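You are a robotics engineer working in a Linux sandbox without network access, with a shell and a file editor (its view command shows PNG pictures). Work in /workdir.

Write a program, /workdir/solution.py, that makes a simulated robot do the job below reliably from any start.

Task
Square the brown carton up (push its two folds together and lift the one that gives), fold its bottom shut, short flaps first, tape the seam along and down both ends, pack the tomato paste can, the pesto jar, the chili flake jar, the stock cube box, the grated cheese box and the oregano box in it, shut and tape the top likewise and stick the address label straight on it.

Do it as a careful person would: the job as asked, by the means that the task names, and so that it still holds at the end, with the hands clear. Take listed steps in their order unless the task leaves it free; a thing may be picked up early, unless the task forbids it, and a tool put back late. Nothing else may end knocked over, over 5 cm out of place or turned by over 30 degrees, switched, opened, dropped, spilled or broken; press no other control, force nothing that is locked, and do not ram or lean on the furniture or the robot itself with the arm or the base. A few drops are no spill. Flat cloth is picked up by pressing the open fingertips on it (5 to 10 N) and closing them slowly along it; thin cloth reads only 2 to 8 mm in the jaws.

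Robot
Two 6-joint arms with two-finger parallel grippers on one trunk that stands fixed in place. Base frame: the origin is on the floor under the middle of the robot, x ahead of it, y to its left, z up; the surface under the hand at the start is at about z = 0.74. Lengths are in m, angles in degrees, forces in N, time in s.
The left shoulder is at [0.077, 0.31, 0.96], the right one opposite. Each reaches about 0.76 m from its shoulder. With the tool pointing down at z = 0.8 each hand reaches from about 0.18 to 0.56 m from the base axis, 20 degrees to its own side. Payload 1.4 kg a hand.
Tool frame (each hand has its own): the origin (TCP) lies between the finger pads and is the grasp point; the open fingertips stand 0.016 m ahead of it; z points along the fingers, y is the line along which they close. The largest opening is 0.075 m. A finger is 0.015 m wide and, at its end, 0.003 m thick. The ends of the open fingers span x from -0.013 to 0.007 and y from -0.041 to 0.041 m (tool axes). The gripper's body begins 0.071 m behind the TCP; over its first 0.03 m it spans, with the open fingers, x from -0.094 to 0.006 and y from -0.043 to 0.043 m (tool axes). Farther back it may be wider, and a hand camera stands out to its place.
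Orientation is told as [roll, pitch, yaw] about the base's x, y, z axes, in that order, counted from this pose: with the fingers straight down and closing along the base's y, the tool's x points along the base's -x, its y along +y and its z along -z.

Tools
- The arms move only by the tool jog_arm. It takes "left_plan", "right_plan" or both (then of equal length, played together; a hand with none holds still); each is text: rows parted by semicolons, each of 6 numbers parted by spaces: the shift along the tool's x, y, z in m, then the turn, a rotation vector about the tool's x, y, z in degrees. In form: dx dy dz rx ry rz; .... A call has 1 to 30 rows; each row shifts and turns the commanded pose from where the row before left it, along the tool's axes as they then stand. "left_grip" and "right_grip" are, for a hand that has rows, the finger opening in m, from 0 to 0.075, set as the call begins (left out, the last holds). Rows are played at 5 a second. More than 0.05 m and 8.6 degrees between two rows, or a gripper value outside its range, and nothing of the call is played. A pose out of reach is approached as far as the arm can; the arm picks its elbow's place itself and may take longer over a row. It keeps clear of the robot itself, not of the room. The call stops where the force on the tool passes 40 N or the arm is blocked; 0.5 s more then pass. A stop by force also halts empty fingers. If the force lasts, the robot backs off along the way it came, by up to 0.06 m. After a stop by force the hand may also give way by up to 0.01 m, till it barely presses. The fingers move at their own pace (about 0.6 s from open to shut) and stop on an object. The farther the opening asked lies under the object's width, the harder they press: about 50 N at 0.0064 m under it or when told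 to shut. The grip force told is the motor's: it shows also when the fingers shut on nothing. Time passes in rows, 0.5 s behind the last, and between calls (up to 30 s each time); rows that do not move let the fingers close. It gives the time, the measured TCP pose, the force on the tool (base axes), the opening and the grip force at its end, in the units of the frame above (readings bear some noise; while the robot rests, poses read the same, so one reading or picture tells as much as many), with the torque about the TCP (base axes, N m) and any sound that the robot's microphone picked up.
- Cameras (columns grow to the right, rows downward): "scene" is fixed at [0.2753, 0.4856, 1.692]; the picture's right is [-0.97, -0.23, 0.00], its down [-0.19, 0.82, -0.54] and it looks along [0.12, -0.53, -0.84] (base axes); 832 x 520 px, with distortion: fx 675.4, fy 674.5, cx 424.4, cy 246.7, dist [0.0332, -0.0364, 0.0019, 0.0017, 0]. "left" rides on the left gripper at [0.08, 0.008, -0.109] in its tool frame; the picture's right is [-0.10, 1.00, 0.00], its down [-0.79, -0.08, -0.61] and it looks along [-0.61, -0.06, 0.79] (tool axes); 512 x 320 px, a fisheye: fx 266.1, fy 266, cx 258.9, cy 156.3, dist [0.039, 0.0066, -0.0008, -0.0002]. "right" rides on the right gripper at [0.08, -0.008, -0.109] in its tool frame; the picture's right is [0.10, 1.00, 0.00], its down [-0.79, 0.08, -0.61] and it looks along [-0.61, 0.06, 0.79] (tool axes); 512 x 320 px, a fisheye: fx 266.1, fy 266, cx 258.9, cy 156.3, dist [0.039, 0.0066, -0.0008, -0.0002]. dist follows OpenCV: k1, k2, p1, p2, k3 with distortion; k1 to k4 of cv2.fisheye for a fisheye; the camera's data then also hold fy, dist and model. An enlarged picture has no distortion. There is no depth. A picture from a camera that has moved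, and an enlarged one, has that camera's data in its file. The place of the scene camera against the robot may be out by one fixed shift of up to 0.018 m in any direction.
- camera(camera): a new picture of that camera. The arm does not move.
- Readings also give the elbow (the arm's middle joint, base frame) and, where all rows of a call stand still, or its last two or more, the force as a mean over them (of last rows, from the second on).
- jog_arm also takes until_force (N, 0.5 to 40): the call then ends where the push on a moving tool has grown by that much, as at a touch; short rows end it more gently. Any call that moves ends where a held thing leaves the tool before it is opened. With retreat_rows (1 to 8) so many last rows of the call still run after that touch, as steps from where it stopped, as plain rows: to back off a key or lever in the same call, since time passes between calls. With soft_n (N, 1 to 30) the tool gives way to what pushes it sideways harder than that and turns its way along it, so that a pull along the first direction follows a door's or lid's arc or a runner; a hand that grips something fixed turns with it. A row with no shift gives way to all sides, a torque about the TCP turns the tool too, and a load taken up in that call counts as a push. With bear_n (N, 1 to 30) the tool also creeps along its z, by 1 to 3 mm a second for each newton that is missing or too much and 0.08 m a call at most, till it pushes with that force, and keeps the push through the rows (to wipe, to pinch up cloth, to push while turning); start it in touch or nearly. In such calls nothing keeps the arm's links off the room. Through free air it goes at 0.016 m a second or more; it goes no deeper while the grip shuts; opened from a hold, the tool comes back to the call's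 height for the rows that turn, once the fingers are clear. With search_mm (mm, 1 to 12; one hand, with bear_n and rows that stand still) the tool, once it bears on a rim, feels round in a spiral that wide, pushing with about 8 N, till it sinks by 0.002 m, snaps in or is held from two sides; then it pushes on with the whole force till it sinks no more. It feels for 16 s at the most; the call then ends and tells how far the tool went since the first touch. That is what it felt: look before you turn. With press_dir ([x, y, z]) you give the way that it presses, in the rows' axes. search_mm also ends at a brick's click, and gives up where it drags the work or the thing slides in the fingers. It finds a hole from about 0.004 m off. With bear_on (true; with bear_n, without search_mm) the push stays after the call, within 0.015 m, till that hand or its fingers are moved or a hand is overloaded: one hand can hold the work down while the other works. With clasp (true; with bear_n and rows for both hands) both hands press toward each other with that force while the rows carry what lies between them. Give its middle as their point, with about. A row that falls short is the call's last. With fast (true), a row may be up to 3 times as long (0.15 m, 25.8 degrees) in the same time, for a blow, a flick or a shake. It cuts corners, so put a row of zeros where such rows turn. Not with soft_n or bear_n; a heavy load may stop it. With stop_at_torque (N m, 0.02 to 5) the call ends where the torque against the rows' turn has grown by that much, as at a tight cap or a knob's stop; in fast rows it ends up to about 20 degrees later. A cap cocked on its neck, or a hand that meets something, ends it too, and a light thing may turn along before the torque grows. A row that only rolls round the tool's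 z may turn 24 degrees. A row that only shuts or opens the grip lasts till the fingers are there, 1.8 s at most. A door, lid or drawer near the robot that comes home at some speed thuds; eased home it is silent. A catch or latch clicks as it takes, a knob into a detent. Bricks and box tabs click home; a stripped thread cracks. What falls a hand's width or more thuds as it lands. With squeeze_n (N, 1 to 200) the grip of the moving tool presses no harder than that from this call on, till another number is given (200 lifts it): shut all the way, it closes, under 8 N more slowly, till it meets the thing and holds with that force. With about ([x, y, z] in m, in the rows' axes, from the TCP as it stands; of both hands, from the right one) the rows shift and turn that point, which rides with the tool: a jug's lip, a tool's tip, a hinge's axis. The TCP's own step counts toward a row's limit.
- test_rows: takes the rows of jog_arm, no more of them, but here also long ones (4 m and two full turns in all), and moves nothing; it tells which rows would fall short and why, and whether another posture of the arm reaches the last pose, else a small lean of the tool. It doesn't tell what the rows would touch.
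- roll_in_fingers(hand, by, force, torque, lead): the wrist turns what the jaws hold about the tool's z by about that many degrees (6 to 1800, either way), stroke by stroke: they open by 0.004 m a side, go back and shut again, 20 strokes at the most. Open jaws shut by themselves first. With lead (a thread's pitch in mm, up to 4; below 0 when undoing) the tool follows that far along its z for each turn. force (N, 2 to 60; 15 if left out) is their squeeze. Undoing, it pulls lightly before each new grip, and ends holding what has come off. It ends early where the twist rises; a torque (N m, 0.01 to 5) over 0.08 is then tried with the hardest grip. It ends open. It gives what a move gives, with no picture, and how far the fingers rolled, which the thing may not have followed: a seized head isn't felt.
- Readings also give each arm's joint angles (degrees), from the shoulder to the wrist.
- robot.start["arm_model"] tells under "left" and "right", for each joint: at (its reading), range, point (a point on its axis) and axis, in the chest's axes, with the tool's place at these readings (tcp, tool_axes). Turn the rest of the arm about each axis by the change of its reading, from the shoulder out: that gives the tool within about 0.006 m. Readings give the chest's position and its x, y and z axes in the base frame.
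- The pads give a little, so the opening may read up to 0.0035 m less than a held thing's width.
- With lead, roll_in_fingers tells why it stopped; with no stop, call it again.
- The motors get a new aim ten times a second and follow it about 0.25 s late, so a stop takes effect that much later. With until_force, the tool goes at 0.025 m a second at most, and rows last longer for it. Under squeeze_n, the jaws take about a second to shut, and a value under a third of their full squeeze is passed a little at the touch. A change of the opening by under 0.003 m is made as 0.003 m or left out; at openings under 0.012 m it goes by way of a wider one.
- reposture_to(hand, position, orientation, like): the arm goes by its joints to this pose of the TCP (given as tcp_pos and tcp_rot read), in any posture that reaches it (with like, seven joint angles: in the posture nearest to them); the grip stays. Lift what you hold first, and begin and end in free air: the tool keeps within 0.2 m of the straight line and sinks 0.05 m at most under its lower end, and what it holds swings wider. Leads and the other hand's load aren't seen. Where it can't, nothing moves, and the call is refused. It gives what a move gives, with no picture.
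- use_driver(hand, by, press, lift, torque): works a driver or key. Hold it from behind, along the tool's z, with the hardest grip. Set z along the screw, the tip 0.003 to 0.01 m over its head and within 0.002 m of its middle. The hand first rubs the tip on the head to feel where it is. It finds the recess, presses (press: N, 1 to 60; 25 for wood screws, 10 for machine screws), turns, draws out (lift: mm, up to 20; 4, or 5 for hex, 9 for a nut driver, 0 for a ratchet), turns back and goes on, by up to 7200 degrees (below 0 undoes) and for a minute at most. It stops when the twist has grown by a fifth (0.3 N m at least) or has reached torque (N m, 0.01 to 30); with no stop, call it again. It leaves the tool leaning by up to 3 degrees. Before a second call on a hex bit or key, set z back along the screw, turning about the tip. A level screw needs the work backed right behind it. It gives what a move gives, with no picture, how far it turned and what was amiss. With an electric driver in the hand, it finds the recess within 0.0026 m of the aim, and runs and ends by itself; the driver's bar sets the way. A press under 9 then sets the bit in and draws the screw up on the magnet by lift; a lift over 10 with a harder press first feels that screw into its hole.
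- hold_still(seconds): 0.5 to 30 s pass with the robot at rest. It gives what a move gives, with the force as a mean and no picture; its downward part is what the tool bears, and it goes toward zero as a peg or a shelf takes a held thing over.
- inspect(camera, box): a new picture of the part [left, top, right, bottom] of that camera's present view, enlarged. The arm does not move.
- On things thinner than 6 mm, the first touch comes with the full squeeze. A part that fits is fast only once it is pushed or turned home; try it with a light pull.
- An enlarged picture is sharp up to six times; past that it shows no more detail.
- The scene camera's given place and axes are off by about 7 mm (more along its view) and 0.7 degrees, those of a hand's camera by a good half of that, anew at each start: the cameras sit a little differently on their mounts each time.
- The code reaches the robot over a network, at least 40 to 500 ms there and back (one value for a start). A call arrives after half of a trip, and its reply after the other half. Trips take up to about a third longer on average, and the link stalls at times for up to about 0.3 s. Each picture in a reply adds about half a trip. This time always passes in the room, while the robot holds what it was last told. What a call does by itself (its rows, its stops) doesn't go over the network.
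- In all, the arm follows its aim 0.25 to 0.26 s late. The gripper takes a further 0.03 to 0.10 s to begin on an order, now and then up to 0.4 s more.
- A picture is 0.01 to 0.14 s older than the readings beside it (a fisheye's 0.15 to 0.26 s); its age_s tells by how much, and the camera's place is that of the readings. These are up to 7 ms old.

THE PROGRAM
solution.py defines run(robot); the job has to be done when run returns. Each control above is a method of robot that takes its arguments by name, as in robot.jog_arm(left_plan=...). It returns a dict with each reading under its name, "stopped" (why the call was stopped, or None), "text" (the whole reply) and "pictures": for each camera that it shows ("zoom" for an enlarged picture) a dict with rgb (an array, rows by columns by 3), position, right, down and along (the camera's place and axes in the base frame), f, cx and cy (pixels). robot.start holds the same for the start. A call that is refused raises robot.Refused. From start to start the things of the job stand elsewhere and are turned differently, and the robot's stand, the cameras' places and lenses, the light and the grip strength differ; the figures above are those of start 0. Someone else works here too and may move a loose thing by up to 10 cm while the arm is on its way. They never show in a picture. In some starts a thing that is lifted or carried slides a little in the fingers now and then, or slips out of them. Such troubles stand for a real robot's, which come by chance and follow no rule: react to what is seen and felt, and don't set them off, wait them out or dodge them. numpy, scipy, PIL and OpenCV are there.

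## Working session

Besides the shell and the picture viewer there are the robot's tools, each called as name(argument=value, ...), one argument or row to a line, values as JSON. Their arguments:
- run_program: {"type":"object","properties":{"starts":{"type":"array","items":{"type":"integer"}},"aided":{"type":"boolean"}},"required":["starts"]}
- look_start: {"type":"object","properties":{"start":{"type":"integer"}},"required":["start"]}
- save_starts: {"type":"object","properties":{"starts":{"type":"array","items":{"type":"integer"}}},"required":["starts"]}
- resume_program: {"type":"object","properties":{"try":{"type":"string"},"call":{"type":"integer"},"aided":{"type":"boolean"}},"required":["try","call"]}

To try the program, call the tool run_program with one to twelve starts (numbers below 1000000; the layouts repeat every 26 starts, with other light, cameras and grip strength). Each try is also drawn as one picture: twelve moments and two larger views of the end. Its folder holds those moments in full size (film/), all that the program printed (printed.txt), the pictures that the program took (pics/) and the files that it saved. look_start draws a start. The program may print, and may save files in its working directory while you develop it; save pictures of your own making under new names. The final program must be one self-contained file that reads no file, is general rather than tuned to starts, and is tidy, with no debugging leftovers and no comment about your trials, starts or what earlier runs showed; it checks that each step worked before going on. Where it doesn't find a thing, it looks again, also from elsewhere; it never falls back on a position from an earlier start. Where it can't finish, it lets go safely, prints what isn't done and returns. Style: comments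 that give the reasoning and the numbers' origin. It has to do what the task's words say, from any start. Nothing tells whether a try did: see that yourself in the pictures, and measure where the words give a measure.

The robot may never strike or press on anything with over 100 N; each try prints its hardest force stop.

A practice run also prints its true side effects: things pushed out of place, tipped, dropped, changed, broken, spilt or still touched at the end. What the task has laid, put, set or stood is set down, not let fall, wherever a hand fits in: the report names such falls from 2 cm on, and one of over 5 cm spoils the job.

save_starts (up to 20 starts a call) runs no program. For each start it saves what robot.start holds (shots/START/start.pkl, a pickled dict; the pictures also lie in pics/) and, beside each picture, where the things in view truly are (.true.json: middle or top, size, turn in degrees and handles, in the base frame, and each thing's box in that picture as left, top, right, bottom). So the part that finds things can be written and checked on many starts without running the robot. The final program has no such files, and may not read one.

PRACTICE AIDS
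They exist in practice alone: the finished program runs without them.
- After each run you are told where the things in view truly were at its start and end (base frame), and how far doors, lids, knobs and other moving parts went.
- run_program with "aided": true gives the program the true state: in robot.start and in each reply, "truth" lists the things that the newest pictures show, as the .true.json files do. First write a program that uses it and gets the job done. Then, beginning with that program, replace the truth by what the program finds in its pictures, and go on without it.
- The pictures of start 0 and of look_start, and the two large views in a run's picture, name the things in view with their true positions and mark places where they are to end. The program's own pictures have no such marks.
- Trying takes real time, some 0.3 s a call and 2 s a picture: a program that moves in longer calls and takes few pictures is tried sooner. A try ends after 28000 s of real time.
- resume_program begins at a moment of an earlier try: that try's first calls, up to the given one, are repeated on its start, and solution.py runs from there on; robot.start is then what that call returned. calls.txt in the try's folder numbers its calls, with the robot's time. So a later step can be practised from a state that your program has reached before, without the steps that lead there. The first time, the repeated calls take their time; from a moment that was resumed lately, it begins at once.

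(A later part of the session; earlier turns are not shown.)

```bash
cd /workdir && wc -l src/*.py && cat src/main.py
```

```text
    99 src/body.py
   336 src/bot.py
    85 src/cam.py
    85 src/find.py
    96 src/fit.py
   117 src/flaps.py
   166 src/goods.py
   225 src/job.py
   191 src/kin.py
    97 src/label.py
    93 src/main.py
   237 src/pack.py
   115 src/plan.py
   229 src/see.py
   154 src/shape.py
   178 src/square.py
    82 src/survey.py
   248 src/tape.py
   206 src/turn.py
  3039 total


def stages(job):
    """The job in order: each step's name, a check whether it is done, and a try at it.

    The places named (x, y, phi) are the middles of the regions in which the arms reach all that the step needs.
    """
    def rests(turns):
        return lambda: job.carton.turns == turns

    def folded(walls, end, angle):
        return lambda: min(job.carton.angle(wall, end) for wall in walls) > angle

    def lane(x):
        return [(x, job.carton.place[1], 0)]

    def by_the_goods():
        return [(job.table_edge + 0.06, 0.05, 0)]

    return [
        ('find the things', lambda: 'clutter' not in job.things, lambda: survey(job)),
        ('open the carton', lambda: job.carton.shear > 45, lambda: job.do(opening, lane(0.5))),
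        ('stand it bottom up', rests(1), lambda: turn_on(job, [(0.42, -0.06, 0)])),
        ('square it', lambda: abs(job.carton.shear - 90) < 7, lambda: job.do(twist_square, [(0.42, -0.06, 0)])),
        # The short flaps have to spring back to about level, or the long ones would jam on them.
        ('fold the short bottom flaps', folded(SHORT, BOTTOM, 78), lambda: job.do(fold, [(0.42, -0.06, 0)], SHORT, BOTTOM, 147)),
        ('fold the long bottom flaps', folded(LONG, BOTTOM, 42), lambda: job.do(fold, [(0.45, -0.11, 36)], LONG, BOTTOM, 90)),
        ('tape the bottom', lambda: is_sealed(job, BOTTOM), lambda: seal(job, BOTTOM, [(0.47, -0.12, 30), (0.46, -0.11, 10), (0.48, -0.07, 38)])),
        ('lay it on its back', rests(2), lambda: turn_on(job, lane(0.52))),
        ('stand it on its bottom', rests(3), lambda: turn_on(job, by_the_goods())),
        *(('pack the ' + name, lambda name=name: name in job.packed, lambda: pack(job, by_the_goods())) for name in GOODS),
        ('fold the short top flaps', folded(SHORT, TOP, 55), lambda: job.do(fold, [(0.42, -0.06, 22)], SHORT, TOP, 107)),
        ('fold the long top flaps', folded(LONG, TOP, 42), lambda: job.do(close_top, [(0.44, -0.06, 26)])),
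        ('tape the top', lambda: is_sealed(job, TOP), lambda: seal(job, TOP, [(0.5, -0.135, 8), (0.535, -0.08, 18)])),
        ('put the tape gun back', lambda: job.gun_home is None, lambda: return_gun(job)),
        ('stick the label on', lambda: job.label_skew is not None, lambda: label_carton(job, [(0.48, -0.1, 0)]))]


def empty_hands(job):
    """Put what a hand still carries back where it was taken."""
    if job.arms[LEFT].weight:
        name, T = job.taken
        put(job, name, job.things[name], T)
    if job.arms[RIGHT].weight:
        lay_gun_back(job)


def tried(job, action):
    """The action's result, or None after a mishap.  A ValueError comes from a fit that had nothing to go on."""
    try:
        return bool(action())
    except (Trouble, job.bot.robot.Refused, ValueError) as trouble:
        print('Backing off:', trouble)
        if isinstance(trouble, ValueError): print('FAILED', traceback.format_exc()[-400:])  #D
        return None


def accomplish(job, done, attempt):
    """Try a step till it is seen to be done; after a mishap get clear and see how the carton stands."""
    def one_try():
        if outcome is None:
            job.withdraw()
            if 'clutter' not in job.things:
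                job.look_at_carton()
            empty_hands(job)
        if done():
            return True
        attempt()
        return done()

    outcome, job.setbacks = False, []
    for _ in range(7):
        outcome = tried(job, one_try)
        if outcome:
            return True
        if job.carton:
            job.setbacks.append(job.carton.place)
    return False


def run(robot):
    job = Job(robot)
    todo = stages(job)
    while todo and accomplish(job, *todo[0][1:]):
        del todo[0]
    if todo:
        tried(job, job.withdraw)
        tried(job, lambda: empty_hands(job))
    tried(job, lambda: job.park(*HANDS))
    if todo:
        print('Not done:', ', '.join(name for name, _, _ in todo))
    else:
        print('All done; the label lies %.0f degrees off straight.' % job.label_skew)
```

```bash
cd /workdir && cat src/tape.py
```

```text
# The tape gun in its own frame, which is the tool's frame for a plain grip on the handle from above.
ROLLER, ROLLER_RADIUS, ROLL, ROLL_RADIUS = vec(0.189, 0.03, -0.006), 0.014, vec(0.085, -0.027, -0.006), 0.055
GUN = np.array([(x, 0, -0.006, 0.017) for x in np.arange(-0.085, 0.02, 0.015)]
               + [(*(ROLL + rot(Z, a) @ vec(0.03, 0, z)), 0.026) for a in range(0, 360, 36) for z in (-0.008, 0.008)]
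               + [(x, y, z, r) for x, y, r in ((0.189, 0.03, 0.014), (0.165, 0.02, 0.014), (0.18, 0.0, 0.012))
                  for z in (-0.024, -0.006, 0.012)])
GUN_WEIGHT, GUN_MIDDLE, HANDLE = 4.5, vec(0.07, -0.015, -0.006), 0.022
GUN_HEIGHT = BOARD_TOP + 0.023      # of that frame while the gun lies on its board


def gun_solids(F):
    """Handle, roll and head of the gun lying at F."""
    return {'gun handle': (F @ pose((-0.037, 0, -0.006)), vec(0.066, 0.012, 0.016)),
            'gun roll': (F @ pose(ROLL), vec(ROLL_RADIUS, 0, 0.029)),
            'gun head': (F @ pose((0.17, 0.012, -0.006)), vec(0.035, 0.033, 0.029))}


GUN_PARTS = tuple(gun_solids(np.eye(4)))


def least_tilt(arm, *frames):
    """The least lean of the hand along the handle with which it reaches the gun at these places."""
    for tilt in range(0, 46, 3):
        if min(arm.margin(shifted(F @ pose(NO_SHIFT, rot(Y, -tilt)), h * Z)) for F in frames for h in (0, 0.075)) > 3:
            return tilt
    raise Trouble('the tape gun lies out of reach')


def look_at_gun(job):
    points = apply(job.gun, [(x, y, -0.03) for x in (-0.1, -0.04, 0.02, 0.08, 0.12) for y in (-0.06, 0.01)])
    find_gun(job, job.look(RIGHT, points, 2, distance=0.26), job.gun[:2, 3] - 0.13, job.gun[:2, 3] + 0.13)


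def take_gun(job, tilt):
    """Grip the handle from above, the hand leaning along it by `tilt`."""
    arm, grip = job.arms[RIGHT], pose(NO_SHIFT, rot(Y, -tilt))
    T = job.gun @ grip
    job.travel({RIGHT: shifted(T, 0.075 * Z)}, {RIGHT: 0.06}, rest=2)
    if confirm([job.bot.picture(RIGHT)], GUN_TOPS[1:], job.gun, 0.006) is None:
        job.doubt('tape gun', job.gun)
    job.bot.steer({RIGHT: [Key(shifted(T, h * Z)) for h in (0.045, 0.02, 0.0)]}, step=0.012)
    job.bot.move({RIGHT: [arm.goal]}, {RIGHT: 0.0}, rest=5, squeeze_n=200)
    if not arm.holds(HANDLE):
        job.bot.move({RIGHT: [arm.goal]}, {RIGHT: 0.06}, rest=4)
        raise Trouble('the fingers did not close on the handle of the tape gun')
    for name in GUN_PARTS:
        del job.things[name]
    arm.load, arm.weight = carried(GUN, inv(grip)), (GUN_WEIGHT, apply(inv(grip), GUN_MIDDLE))
    job.gun_grip = grip


def lay_gun(job, F):
    """Lower the gun from just over F and let go."""
    arm, T = job.arms[RIGHT], F @ job.gun_grip
    job.bot.steer({RIGHT: [Key(shifted(T, h * Z)) for h in (0.015, 0.008, 0.003)]}, step=0.01)
    arm.weight = None
    job.bot.move({RIGHT: [eased(arm.goal, -0.003 * Z)]}, step=0.004)
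    job.bot.move({RIGHT: [arm.goal]}, {RIGHT: 0.06}, rest=4)
    arm.load, job.gun = None, F
    job.things.update(gun_solids(F))
    job.bot.move({RIGHT: [eased(arm.goal, 0.075 * Z)]})


def lay_gun_back(job):
    T = job.gun @ job.gun_grip
    job.travel({RIGHT: shifted(T, 0.075 * Z)})
    job.bot.move({RIGHT: [shifted(T, 0.03 * Z)]})
    lay_gun(job, job.gun)


def shift_gun(job, F):
    """Move the gun a little on its board."""
    take_gun(job, least_tilt(job.arms[RIGHT], job.gun, F))
    job.bot.move({RIGHT: [shifted(place @ job.gun_grip, 0.015 * Z) for place in (job.gun, F)]}, step=0.01)
    lay_gun(job, F)


def nearer_place(job):
    """The nearest place on its board where the hand can take the gun from straight above."""
    others = job.others('gun board', *GUN_PARTS) + job.carton.panels
    options = []
    for along, aside, turn in itertools.product(np.arange(0, 0.101, 0.01), (0, 0.01, 0.02), range(0, 26, 5)):
        F = turned(job.gun @ pose((along, -aside, 0)), Z, -turn, apply(job.gun, ROLL + (along, -aside, 0)))
        if min(job.arms[RIGHT].margin(shifted(F, h * Z)) for h in (0, 0.05)) > 5:
            options.append((along + aside + turn / 500 + 0.1 * crowding(carried(GUN, F), others), F))
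    if not options:
        raise Trouble('the tape gun lies out of reach')
    return min(options, key=first)[1]


def roller_keys(carton):
    """The roller's way: up the right wall and onto the flaps, along the seam, down the left wall, and the cut.

    The gun is drawn handle first, at 10 to 105 degrees to the card: steeper, its blade touches, which is
    what cuts the tape in the end.  Tape takes from about 4 N on.  A roller that pushes over an edge would
    drag the carton along, so it goes round the edges in the air.
    """
    u, ahead = carton.along, carton.across
    wall, top = HALF[0] + ROLLER_RADIUS, HALF[2] + ROLLER_RADIUS + 0.001

    def key(s, h, angle, force=0.0, normal=NO_FORCE):
        return key_at(carton.middle + s * u + h * Z, axes(ahead, x=-rot(ahead, angle) @ u), ROLLER, force * normal, normal)

    low = -0.006                    # 58 mm under the edge; a longer tail does not come off the roll in one piece
    up = [key(-wall - 0.02, low, 100), key(-wall, low, 100, 0, u), key(-wall, low, 100, 8, u)]
    up += [key(-wall, h, 100, 7, u) for h in (0.006, 0.02, 0.034, 0.046)]
    up += [key(-wall, 0.05, 100), key(0.003 - wall, top - 0.002, 100), key(0.012 - wall, top + 0.003, 100)]
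    up += [key(s, top, angle, force, -Z) for s, angle, force in ((-0.116, 100, 0), (-0.115, 100, 5), (-0.098, 95, 9), (-0.08, 90, 10))]
    along = [key(s, top, np.interp(s, (-0.08, 0, 0.1), (90, 58, 32)), 10, -Z) for s in np.linspace(-0.06, 0.1, 8)]
    along += [key(0.106, top, 24, 8, -Z), key(0.11, top, 15, 5, -Z), key(0.117, top, 15), key(0.13, top + 0.002, 15),
              key(wall + 0.005, top - 0.003, 15), key(wall + 0.008, 0.045, 15), key(wall + 0.006, 0.04, 15)]
    down = [key(wall, 0.04, 15, force, -u) for force in (0, 2, 4, 6)]
    down += [key(wall, h, 15, 6, -u) for h in np.arange(0.032, -0.02, -0.008)] + [key(wall, -0.016, 15, 2, -u)]
    cut = [key(wall, -0.016, a, 1, -u) for a in (24, 32, 38, 44, 50)] + [key(wall + 0.03, -0.01, 50), key(wall + 0.04, 0.06, 45)]
    return up, along, down, cut


def roll_height(job):
    """The z of the dark ring round the roll's core, in the tool's frame, as the hand's camera sees it; nan if it does not."""
    view, out = job.bot.picture(RIGHT), np.array([rot(Z, a)[:, 0] for a in range(110, 251, 4)])
    camera, red = inv(job.arms[RIGHT].tool()) @ view.T, np.log(view.smooth[..., 0] + 8)

    def darkness(middles):
        pixels = [view.project(middles[:, None] + radius * out, camera) for radius in (0.0355, 0.0375, 0.0395)]
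        (inner, ring, outer), shown = (view.sample(p, red) for p in pixels), view.inside(pixels[0], 2)
        return ((np.minimum(inner, outer) - ring) * shown).sum(1) / (shown.sum(1) + 5)

    score, middle = fittest(darkness, (*ROLL[:2], -0.027), (0.005, 0.002, 0.006), 3000)
    return middle[2] if score > 0.4 else np.nan


def lead_roller(job, keys, gripped):
    """Steer the roller along the keys.  The gun may have turned in the fingers since it was gripped, and 3 degrees
    put the roller 10 mm off the seam; so the hand turns back by as much, if its joints have room for that."""
    arm = job.arms[RIGHT]
    turn = np.nan_to_num(math.degrees((roll_height(job) - gripped) / ROLL[0]))
    trace('glance', job, 'gun', turn / 10, vec(0, 0))  #D

    def corrected(key):
        options = [key_at(apply(key.T, ROLLER), key.T[:3, :3] @ rot(Y, share * turn), rot(Y, -turn) @ ROLLER, key.force, key.firm)
                   for share in (1, 0.5, 0)]
        return max(options, key=lambda option: min(arm.margin(option), 3))

    job.bot.steer({RIGHT: [corrected(key) for key in keys]}, 0.6, 0.035, 0.008)


def tape(job, carton, end):
    """Tape the seam of the end that is up, while the left hand holds flaps and carton."""
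    bot, left, right = job.bot, job.arms[LEFT], job.arms[RIGHT]
    shut = carton.folded(WALLS, end, 90.0)
    up, along, down, cut = roller_keys(carton)
    probes = [up[0], up[2], up[6], up[-1], along[3], along[7], along[-1], down[3], down[-2], cut[4], cut[-1]]
    yield min(right.margin(key) for key in probes) / 8
    balls = [arm_balls(RIGHT, key.T, HANDLE, GUN) for key in probes]
    others = job.around(*GUN_PARTS)
    yield min(clearance(b, others) for b in balls) / 0.012
    top = carton.middle + HALF[2] * Z

    # The left hand first holds both long flaps down, a fingertip on each, till the tape has taken hold of them.
    def straddle(pitch, twist, aside):
        R = rot(Z, twist) @ axes(rot(carton.across, -pitch) @ -Z, y=carton.across)
        keys = [key_at(top + aside * carton.along + h * Z, R, vec(0.007, 0, 0.016), -f * Z)
                for h, f in ((0.07, 0), (0.04, 0), (0.02, 8), (0.001, 16))]
        own = arm_balls(LEFT, keys[-1].T, OPEN)
        return min(1.0, left.margin(keys[0]) / 10, left.margin(keys[-1]) / 10, clearance(own, others) / 0.02,
                   (min(apart(own, b) for b in balls[:4]) - 0.01) / 0.02) - 2 * aside, keys

    merit, hold = max((straddle(*stance) for stance in itertools.product((35, 25, 45), (0, -15, 15, -30), (0, 0.025, 0.05))), key=first)
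    yield merit
    # Later it presses on the taped top, or the roller would push the carton away from the last wall.
    touch = Touch(top + 0.01 * carton.along, -Z, -12 * Z, shut.panels)
    touch.avoid = np.vstack(balls[6:9])
    (press,), merit = fingertip_keys(left, [touch], others)
    yield merit
    yield

    def draw():
        job.travel({LEFT: hold[0].T}, {LEFT: OPEN})
        bot.move({LEFT: hold[1:]}, step=0.01)
        job.carton = shut
        trace('spy', job)  #D
        take_gun(job, 0)
        gripped, rips = roll_height(job), bot.rips
        bot.move({RIGHT: [shifted(job.gun, 0.03 * Z), shifted(job.gun, 0.075 * Z)]}, step=0.01)
        try:
            job.travel({RIGHT: up[0].T})
            lead_roller(job, up, gripped)
            if bot.rips == rips:
                raise Trouble('no tape is heard to come off the roll')
            trace('spy', job)  #D
            bot.move({LEFT: [eased(hold[-1]), eased(hold[-1], 0.05 * Z + 0.03 * carton.along)]})
            job.park(LEFT)
            lead_roller(job, along, gripped)
            trace('spy', job)  #D
            job.travel({LEFT: eased(press, 0.02 * Z).T}, {LEFT: 0.0})
            bot.move({LEFT: [eased(press, -0.003 * Z), press]}, step=0.008)
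            lead_roller(job, down, gripped)
            trace('spy', job)  #D
            bot.move({LEFT: [eased(press), eased(press, 0.02 * Z)]})
            job.park(LEFT)
            lead_roller(job, cut, gripped)
        except Trouble as trouble:
            print('Backing off:', trouble)
            job.withdraw()
        lay_gun_back(job)
        yield

    job.expect(draw(), shut, carton)


def seal(job, end, liked):
    """Tape that end.  The gun is first set nearer if the hand cannot take it from straight above."""
    look_at_gun(job)
    if least_tilt(job.arms[RIGHT], job.gun):
        job.gun_home = job.gun if job.gun_home is None else job.gun_home
        shift_gun(job, nearer_place(job))
        look_at_gun(job)
    job.do(tape, liked, end)


def is_sealed(job, end):
    """Whether the flaps stay down and neither end wall is seen to be bare where the tape should be."""
    carton = job.carton
    if min(carton.angle(wall, end) for wall in LONG) < 80:
        return False
    for hand in HANDS:
        out, views, contrasts = SIDE[hand] * carton.along, [], [0.0]
        # Rows of points down the wall: two on the tape, which is 0.048 wide, between two beside it.
        points = np.array([[carton.middle + (HALF[0] + 0.005) * out + (HALF[2] - down) * Z + aside * carton.across
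                            for aside in (-0.045, -0.008, 0.008, 0.045)] for down in np.arange(0.012, 0.04, 0.004)])
        # In warmth the tape lies about 0.8 over the card.
        while len(views) < 3 and max(contrasts) < 0.3:
            views += job.look(hand, points.reshape(-1, 3), 1, -out - 0.7 * Z, 0.27, views)
            rows = warmth(views[-1].sample(views[-1].project(points), views[-1].smooth))[views[-1].shows(points).all(1)]
            contrasts += [np.median(rows @ vec(-0.5, 0.5, 0.5, -0.5))] if len(rows) > 2 else []
        trace('note', job, 'tape end', len(views), contrasts[1:])  #D
        job.park(hand)
        if contrasts[1:] and max(contrasts) < 0.3:
            return False
    return True


def return_gun(job):
    look_at_gun(job)
    shift_gun(job, job.gun_home)
    job.gun_home = None
```

```bash
cd /workdir && cat src/job.py
```

```text
TRUNK = [box((0.02, 0, 0.83), (0.25, 0.8, 0.05)), box((0.0, 0, 1.3), (0.06, 0.06, 0.9))]     # shelf and mast
TABLE_TOP = box((0.6, 0, TABLE - 0.02), (0.9, 2.0, 0.04))
BOARD_TOP = TABLE + 0.009           # of the two wooden boards that the goods and the tape gun lie on
PLACE_SCALE = vec(1, 0.7, 0.003)    # how much x, y and a degree of turn count when places are compared
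AMPLE = 0.55                        # a merit with which a step is carried out as the carton stands


def rate(step, floor=-np.inf):
    """Let a step plan, and return its least merit (1 is ample, under 0 fails).

    A step is a generator: it yields merits while it plans, then None, and then moves the arms.
    """
    worst = 2.0
    for merit in step:
        if merit is None or min(worst, merit) <= floor:
            return worst if merit is None else min(worst, merit)
        worst = min(worst, merit)
    return worst


def perform(step):
    for _ in step:
        pass


def best_of(steps, count=14):
    """Of (label, step) in the order of liking, the first with ample merit or else the best: merit, label, step."""
    best = (0.0, None, None)
    for label, step in itertools.islice(steps, count):
        merit = rate(step, best[0] + 0.05 * bool(best[0]))
        if merit > best[0] + 0.05 * bool(best[0]):
            best = (merit, label, step)
        if merit > AMPLE:
            break
    return best


def area(low, high, height):
    return np.array([(x, y, height) for x in np.linspace(low[0], high[0], 8) for y in np.linspace(low[1], high[1], 8)])


def wall_at(y):
    """The room's wall at the table's right end."""
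    return box((0.5, y - 0.1, 1.1), (1.6, 0.2, 1.0))


class Job:
    """What is known of the table, and the ways to look at it."""

    def __init__(self, robot):
        self.bot = Bot(robot)
        self.arms = self.bot.arms
        self.carton = self.gun = self.gun_home = self.label = self.label_skew = self.table_edge = None
        self.gun_grip = None        # the tool's pose in the gun's frame
        self.packed = {}            # name: solid, in the carton's frame
        self.taken = None           # name of the one in the left hand, and the tool's pose where it was gripped
        self.fall = None            # over which place of the table a thing has left the fingers
        self.doubted = {}           # name: where a last look before gripping did not show it
        self.setbacks = []          # where the carton stood, or was slid to, each time that the present step got no further
        self.goods_seen = False     # whether nothing has gone amiss since the last look at the goods
        # Solids of all else around.  Till they are found, keep over 0.1 m and short of the instruction card.
        self.things = {'clutter': box((0.6, 0, TABLE + 0.05), (0.9, 2.0, 0.1)), 'card': box((0.82, 0, 0.95), (0.4, 1.2, 0.4)),
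                       'wall': wall_at(-0.66)}

    def around(self, *but):
        """All that the arms must keep clear of, except the carton and the things named."""
        return TRUNK + [TABLE_TOP] + self.others(*but)

    def others(self, *but):
        return [solid for name, solid in self.things.items() if name not in but]

    def everything(self):
        return self.around() + (self.carton.panels if self.carton else [])

    def travel(self, goals, grips=None, rest=0):
        self.bot.travel(goals, self.everything(), grips, rest=rest)

    def park(self, *hands):
        if hands:
            self.travel({h: parked(h) for h in hands})

    def withdraw(self):
        """Out of whatever the hands have run into: ease off, draw back along the fingers and upward, and park."""
        for hand, arm in self.arms.items():
            if arm.weight:
                self.bot.play({hand: [arm.aim] * 8}, {hand: 0.0})
                if arm.gap < 0.008:
                    arm.load = arm.weight = None
                    self.fall = arm.goal.T[:2, 3]
            for back in (0.0, 0.015, 0.025, 0.04):
                # Fingers that are shut on a flap would drag the carton along.
                grip = {hand: 0.02} if arm.load is None and arm.grip == 0 and arm.gap > 0.0015 else None
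                try:
                    self.bot.move({hand: [eased(arm.goal, back * unit(Z - 1.2 * arm.goal.T[:3, 2]))]}, grip, step=0.01, rest=2)
                except Trouble:
                    continue
        self.park(*HANDS)

    def room(self, carton, frames=None):
        """Merit of the carton's place, or of its poses on a way: 15 mm from other things is ample."""
        edges = np.vstack([apply(F, half * (a, 0, b)) for F, half in carton.panels for a in np.linspace(-1, 1, 9) for b in (-1, 0, 1)])
        balls = np.column_stack([apply(inv(carton.T), edges), np.full(len(edges), BOARD / 2)])
        return min(clearance(carried(balls, T), self.others() + [SHELF]) for T in frames or [carton.T]) / 0.015

    def footing(self, carton):
        """Merit of its stand on the table.  A corner may overhang, the more the broader the carton stands."""
        walls = np.vstack([apply(F, half * CORNERS) for F, half in carton.panels[::3]])
        return (walls[:, 0].min() - self.table_edge + (0.005, 0.025, 0.005, 0.05)[carton.turns]) / 0.015

    def look(self, hand, points, count=1, direction=-Z, distance=0.3, earlier=()):
        """Pictures from `count` places that between them show the points, above all those not yet well seen."""
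        arm, views = self.arms[hand], []
        for _ in range(count):
            wanted = np.ones(len(points))
            for view in [*earlier, *views]:
                near = np.linalg.norm(points - view.T[:3, 3], axis=1) < 1.4 * distance
                wanted *= np.where(near & view.shows(points), 0.3, 1)
            aside = 0.3 * rot(Z, 137 * (len(earlier) + len(views))) @ X * bool(earlier or views)
            self.travel({hand: vantage(arm, points, wanted, unit(direction) + aside, distance, self.everything(),
                                       self.arms[OTHER[hand]].balls())}, {hand: OPEN}, rest=2)
            views.append(self.bot.picture(hand))
            views[-1].screens = self.carton.panels if self.carton else []
        return views

    def search(self, hand, name, views, points, finder, enough):
        """What the finder finds in the views; if it is not clearly there, look from elsewhere and add to them."""
        for more in (0, 1, 1, 2):
            views += self.look(hand, points, more, earlier=views)
            score, found = finder()
            if isinstance(found, np.ndarray): trace('found', self, name, score, found)  #D
            if score > enough:
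                return found
        raise Trouble('the %s is not to be seen' % name)

    def seek(self, hand, name, views, parts, low, high, angles=(0,), enough=0.3):
        return self.search(hand, name, views, area(low, high, parts[0][0][0][2, 3]),
                           lambda: find(views, parts, low, high, angles, cell=0.003), enough)

    def doubt(self, name, T):
        """A last look has not shown the thing at T: give up, unless it has been found there again since it last did not."""
        before, self.doubted[name] = self.doubted.get(name), T[:3, 3]
        if before is None or np.linalg.norm(before - T[:3, 3]) > 0.008:
            raise Trouble('the %s is no longer where it was' % name)

    def look_at_carton(self, *guesses):
        """See with the empty hands how the carton stands, in one of the ways guessed; the first is the likeliest."""
        guesses, views, hands = guesses or [self.carton], [], [h for h in HANDS if self.arms[h].load is None]
        # Where a hand stands, the carton is not.
        both = np.vstack([arm.balls() for arm in self.arms.values()])
        obstacles = self.around() + [panel for guess in guesses for panel in guess.panels if clearance(both, [panel]) > 0]
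        points = np.vstack([guess.corners for guess in guesses])
        self.park(*(h for h in HANDS if h not in hands))
        for ahead, distance, enough in ((0.35, 0.38, 0.72), (0.9, 0.44, 0.66), (0.0, 0.32, 0.55)):
            goals, avoid = {}, np.array([(*guesses[0].middle[:2], z, 0.01) for z in (0.95, 1.0, 1.05, 1.1, 1.15)])
            avoid = np.vstack([avoid] + [self.arms[h].balls() for h in HANDS if h not in hands])
            for hand in hands:
                goals[hand] = vantage(self.arms[hand], points, np.ones(len(points)), (ahead, -0.8 * SIDE[hand], -1), distance, obstacles, avoid)
                avoid = np.vstack([avoid, self.arms[hand].balls(goals[hand], OPEN)])
            self.bot.travel(goals, obstacles, {h: OPEN for h in hands}, rest=2)
            views += [self.bot.picture(hand) for hand in hands]
            fits = [fit_carton(views, guess) for guess in guesses]
            best = max(fits, key=lambda fit: fit[0] + 10 * (fit is fits[0]))
            _, share, carton = best = second_thoughts(views, best) if best[1] < 0.78 else best
            trace('carton', self, [best] + fits, views)  #D
            if share > enough and len(views) > 1:
                self.carton = carton
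                return
        raise Trouble('the carton does not stand in any way that was foreseen')

    def places(self, liked, turns=0):
        """The carton at places that have room for it, the nearest to one of the liked ones first."""
        grid = np.array(list(itertools.product(np.arange(self.table_edge + 0.05, 0.61, 0.02), np.arange(-0.24, 0.13, 0.03), range(-24, 43, 6))))
        cost = cdist(grid * PLACE_SCALE, np.array(liked) * PLACE_SCALE).min(1) + 0.15 * np.linalg.norm((grid - self.carton.place) * PLACE_SCALE, axis=1)
        offered = np.zeros((0, 3))
        for place in grid[np.argsort(cost)]:
            # Near neighbours of a place that did not do are skipped, or the search would get nowhere.
            if cdist([place * PLACE_SCALE], offered).min(initial=1) > 0.012 + 0.002 * len(offered):
                carton = max((self.carton.at(place + y * Y, turns) for y in (0, 0.012, -0.012)), key=lambda c: min(self.room(c), 1))
                if self.footing(carton) > AMPLE and self.room(carton) > AMPLE:
                    offered = np.vstack([offered, place * PLACE_SCALE])
                    yield carton

    def expect(self, step, *outcomes):
        """Carry out a planned step, and then see which of the outcomes it had."""
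        try:
            perform(step)
            self.carton = outcomes[0]
        except Trouble as trouble:
            print('Backing off:', trouble)
            self.withdraw()
            outcomes = outcomes[::-1]
        self.look_at_carton(*outcomes)

    def balked(self, carton):
        """Whether the present step has failed twice with the carton standing so."""
        return sum(np.linalg.norm((place - carton.place) * PLACE_SCALE) < 0.025 for place in self.setbacks) > 1

    def do(self, step, liked, *arguments):
        """Carry out a step.  If the arms cannot where the carton stands, slide it first to where they can."""
        def by_way_of(there):
            yield from itertools.takewhile(lambda merit: merit is not None, step(self, there, *arguments))
            yield from slide(self, self.carton, there)

        enough, there = AMPLE, None
        for moves in range(5):
            plan = step(self, self.carton, *arguments)
            here = min(rate(plan, 0.0), 0.1 if self.balked(self.carton) else 2)
            trace('note', self, step.__name__, self.carton.place, here)  #D
            if here > enough or moves == 4:
                break
            if there:
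                self.setbacks.append(there.place)
            merit, there, move = best_of(((carton, by_way_of(carton)) for carton in self.places(liked) if not self.balked(carton)),
                                         14 * min(1 + len(self.setbacks), 5))
            if there is None or merit < here + 0.15 and here > 0:
                break
            trace('note', self, 'slide', there.place, merit)  #D
            self.expect(move, there, self.carton)
            if np.linalg.norm((there.place - self.carton.place) * PLACE_SCALE) < 0.025:
                enough = 0.25
        if here <= 0:
            raise Trouble('the arms find no way to do it')
        perform(plan)
```

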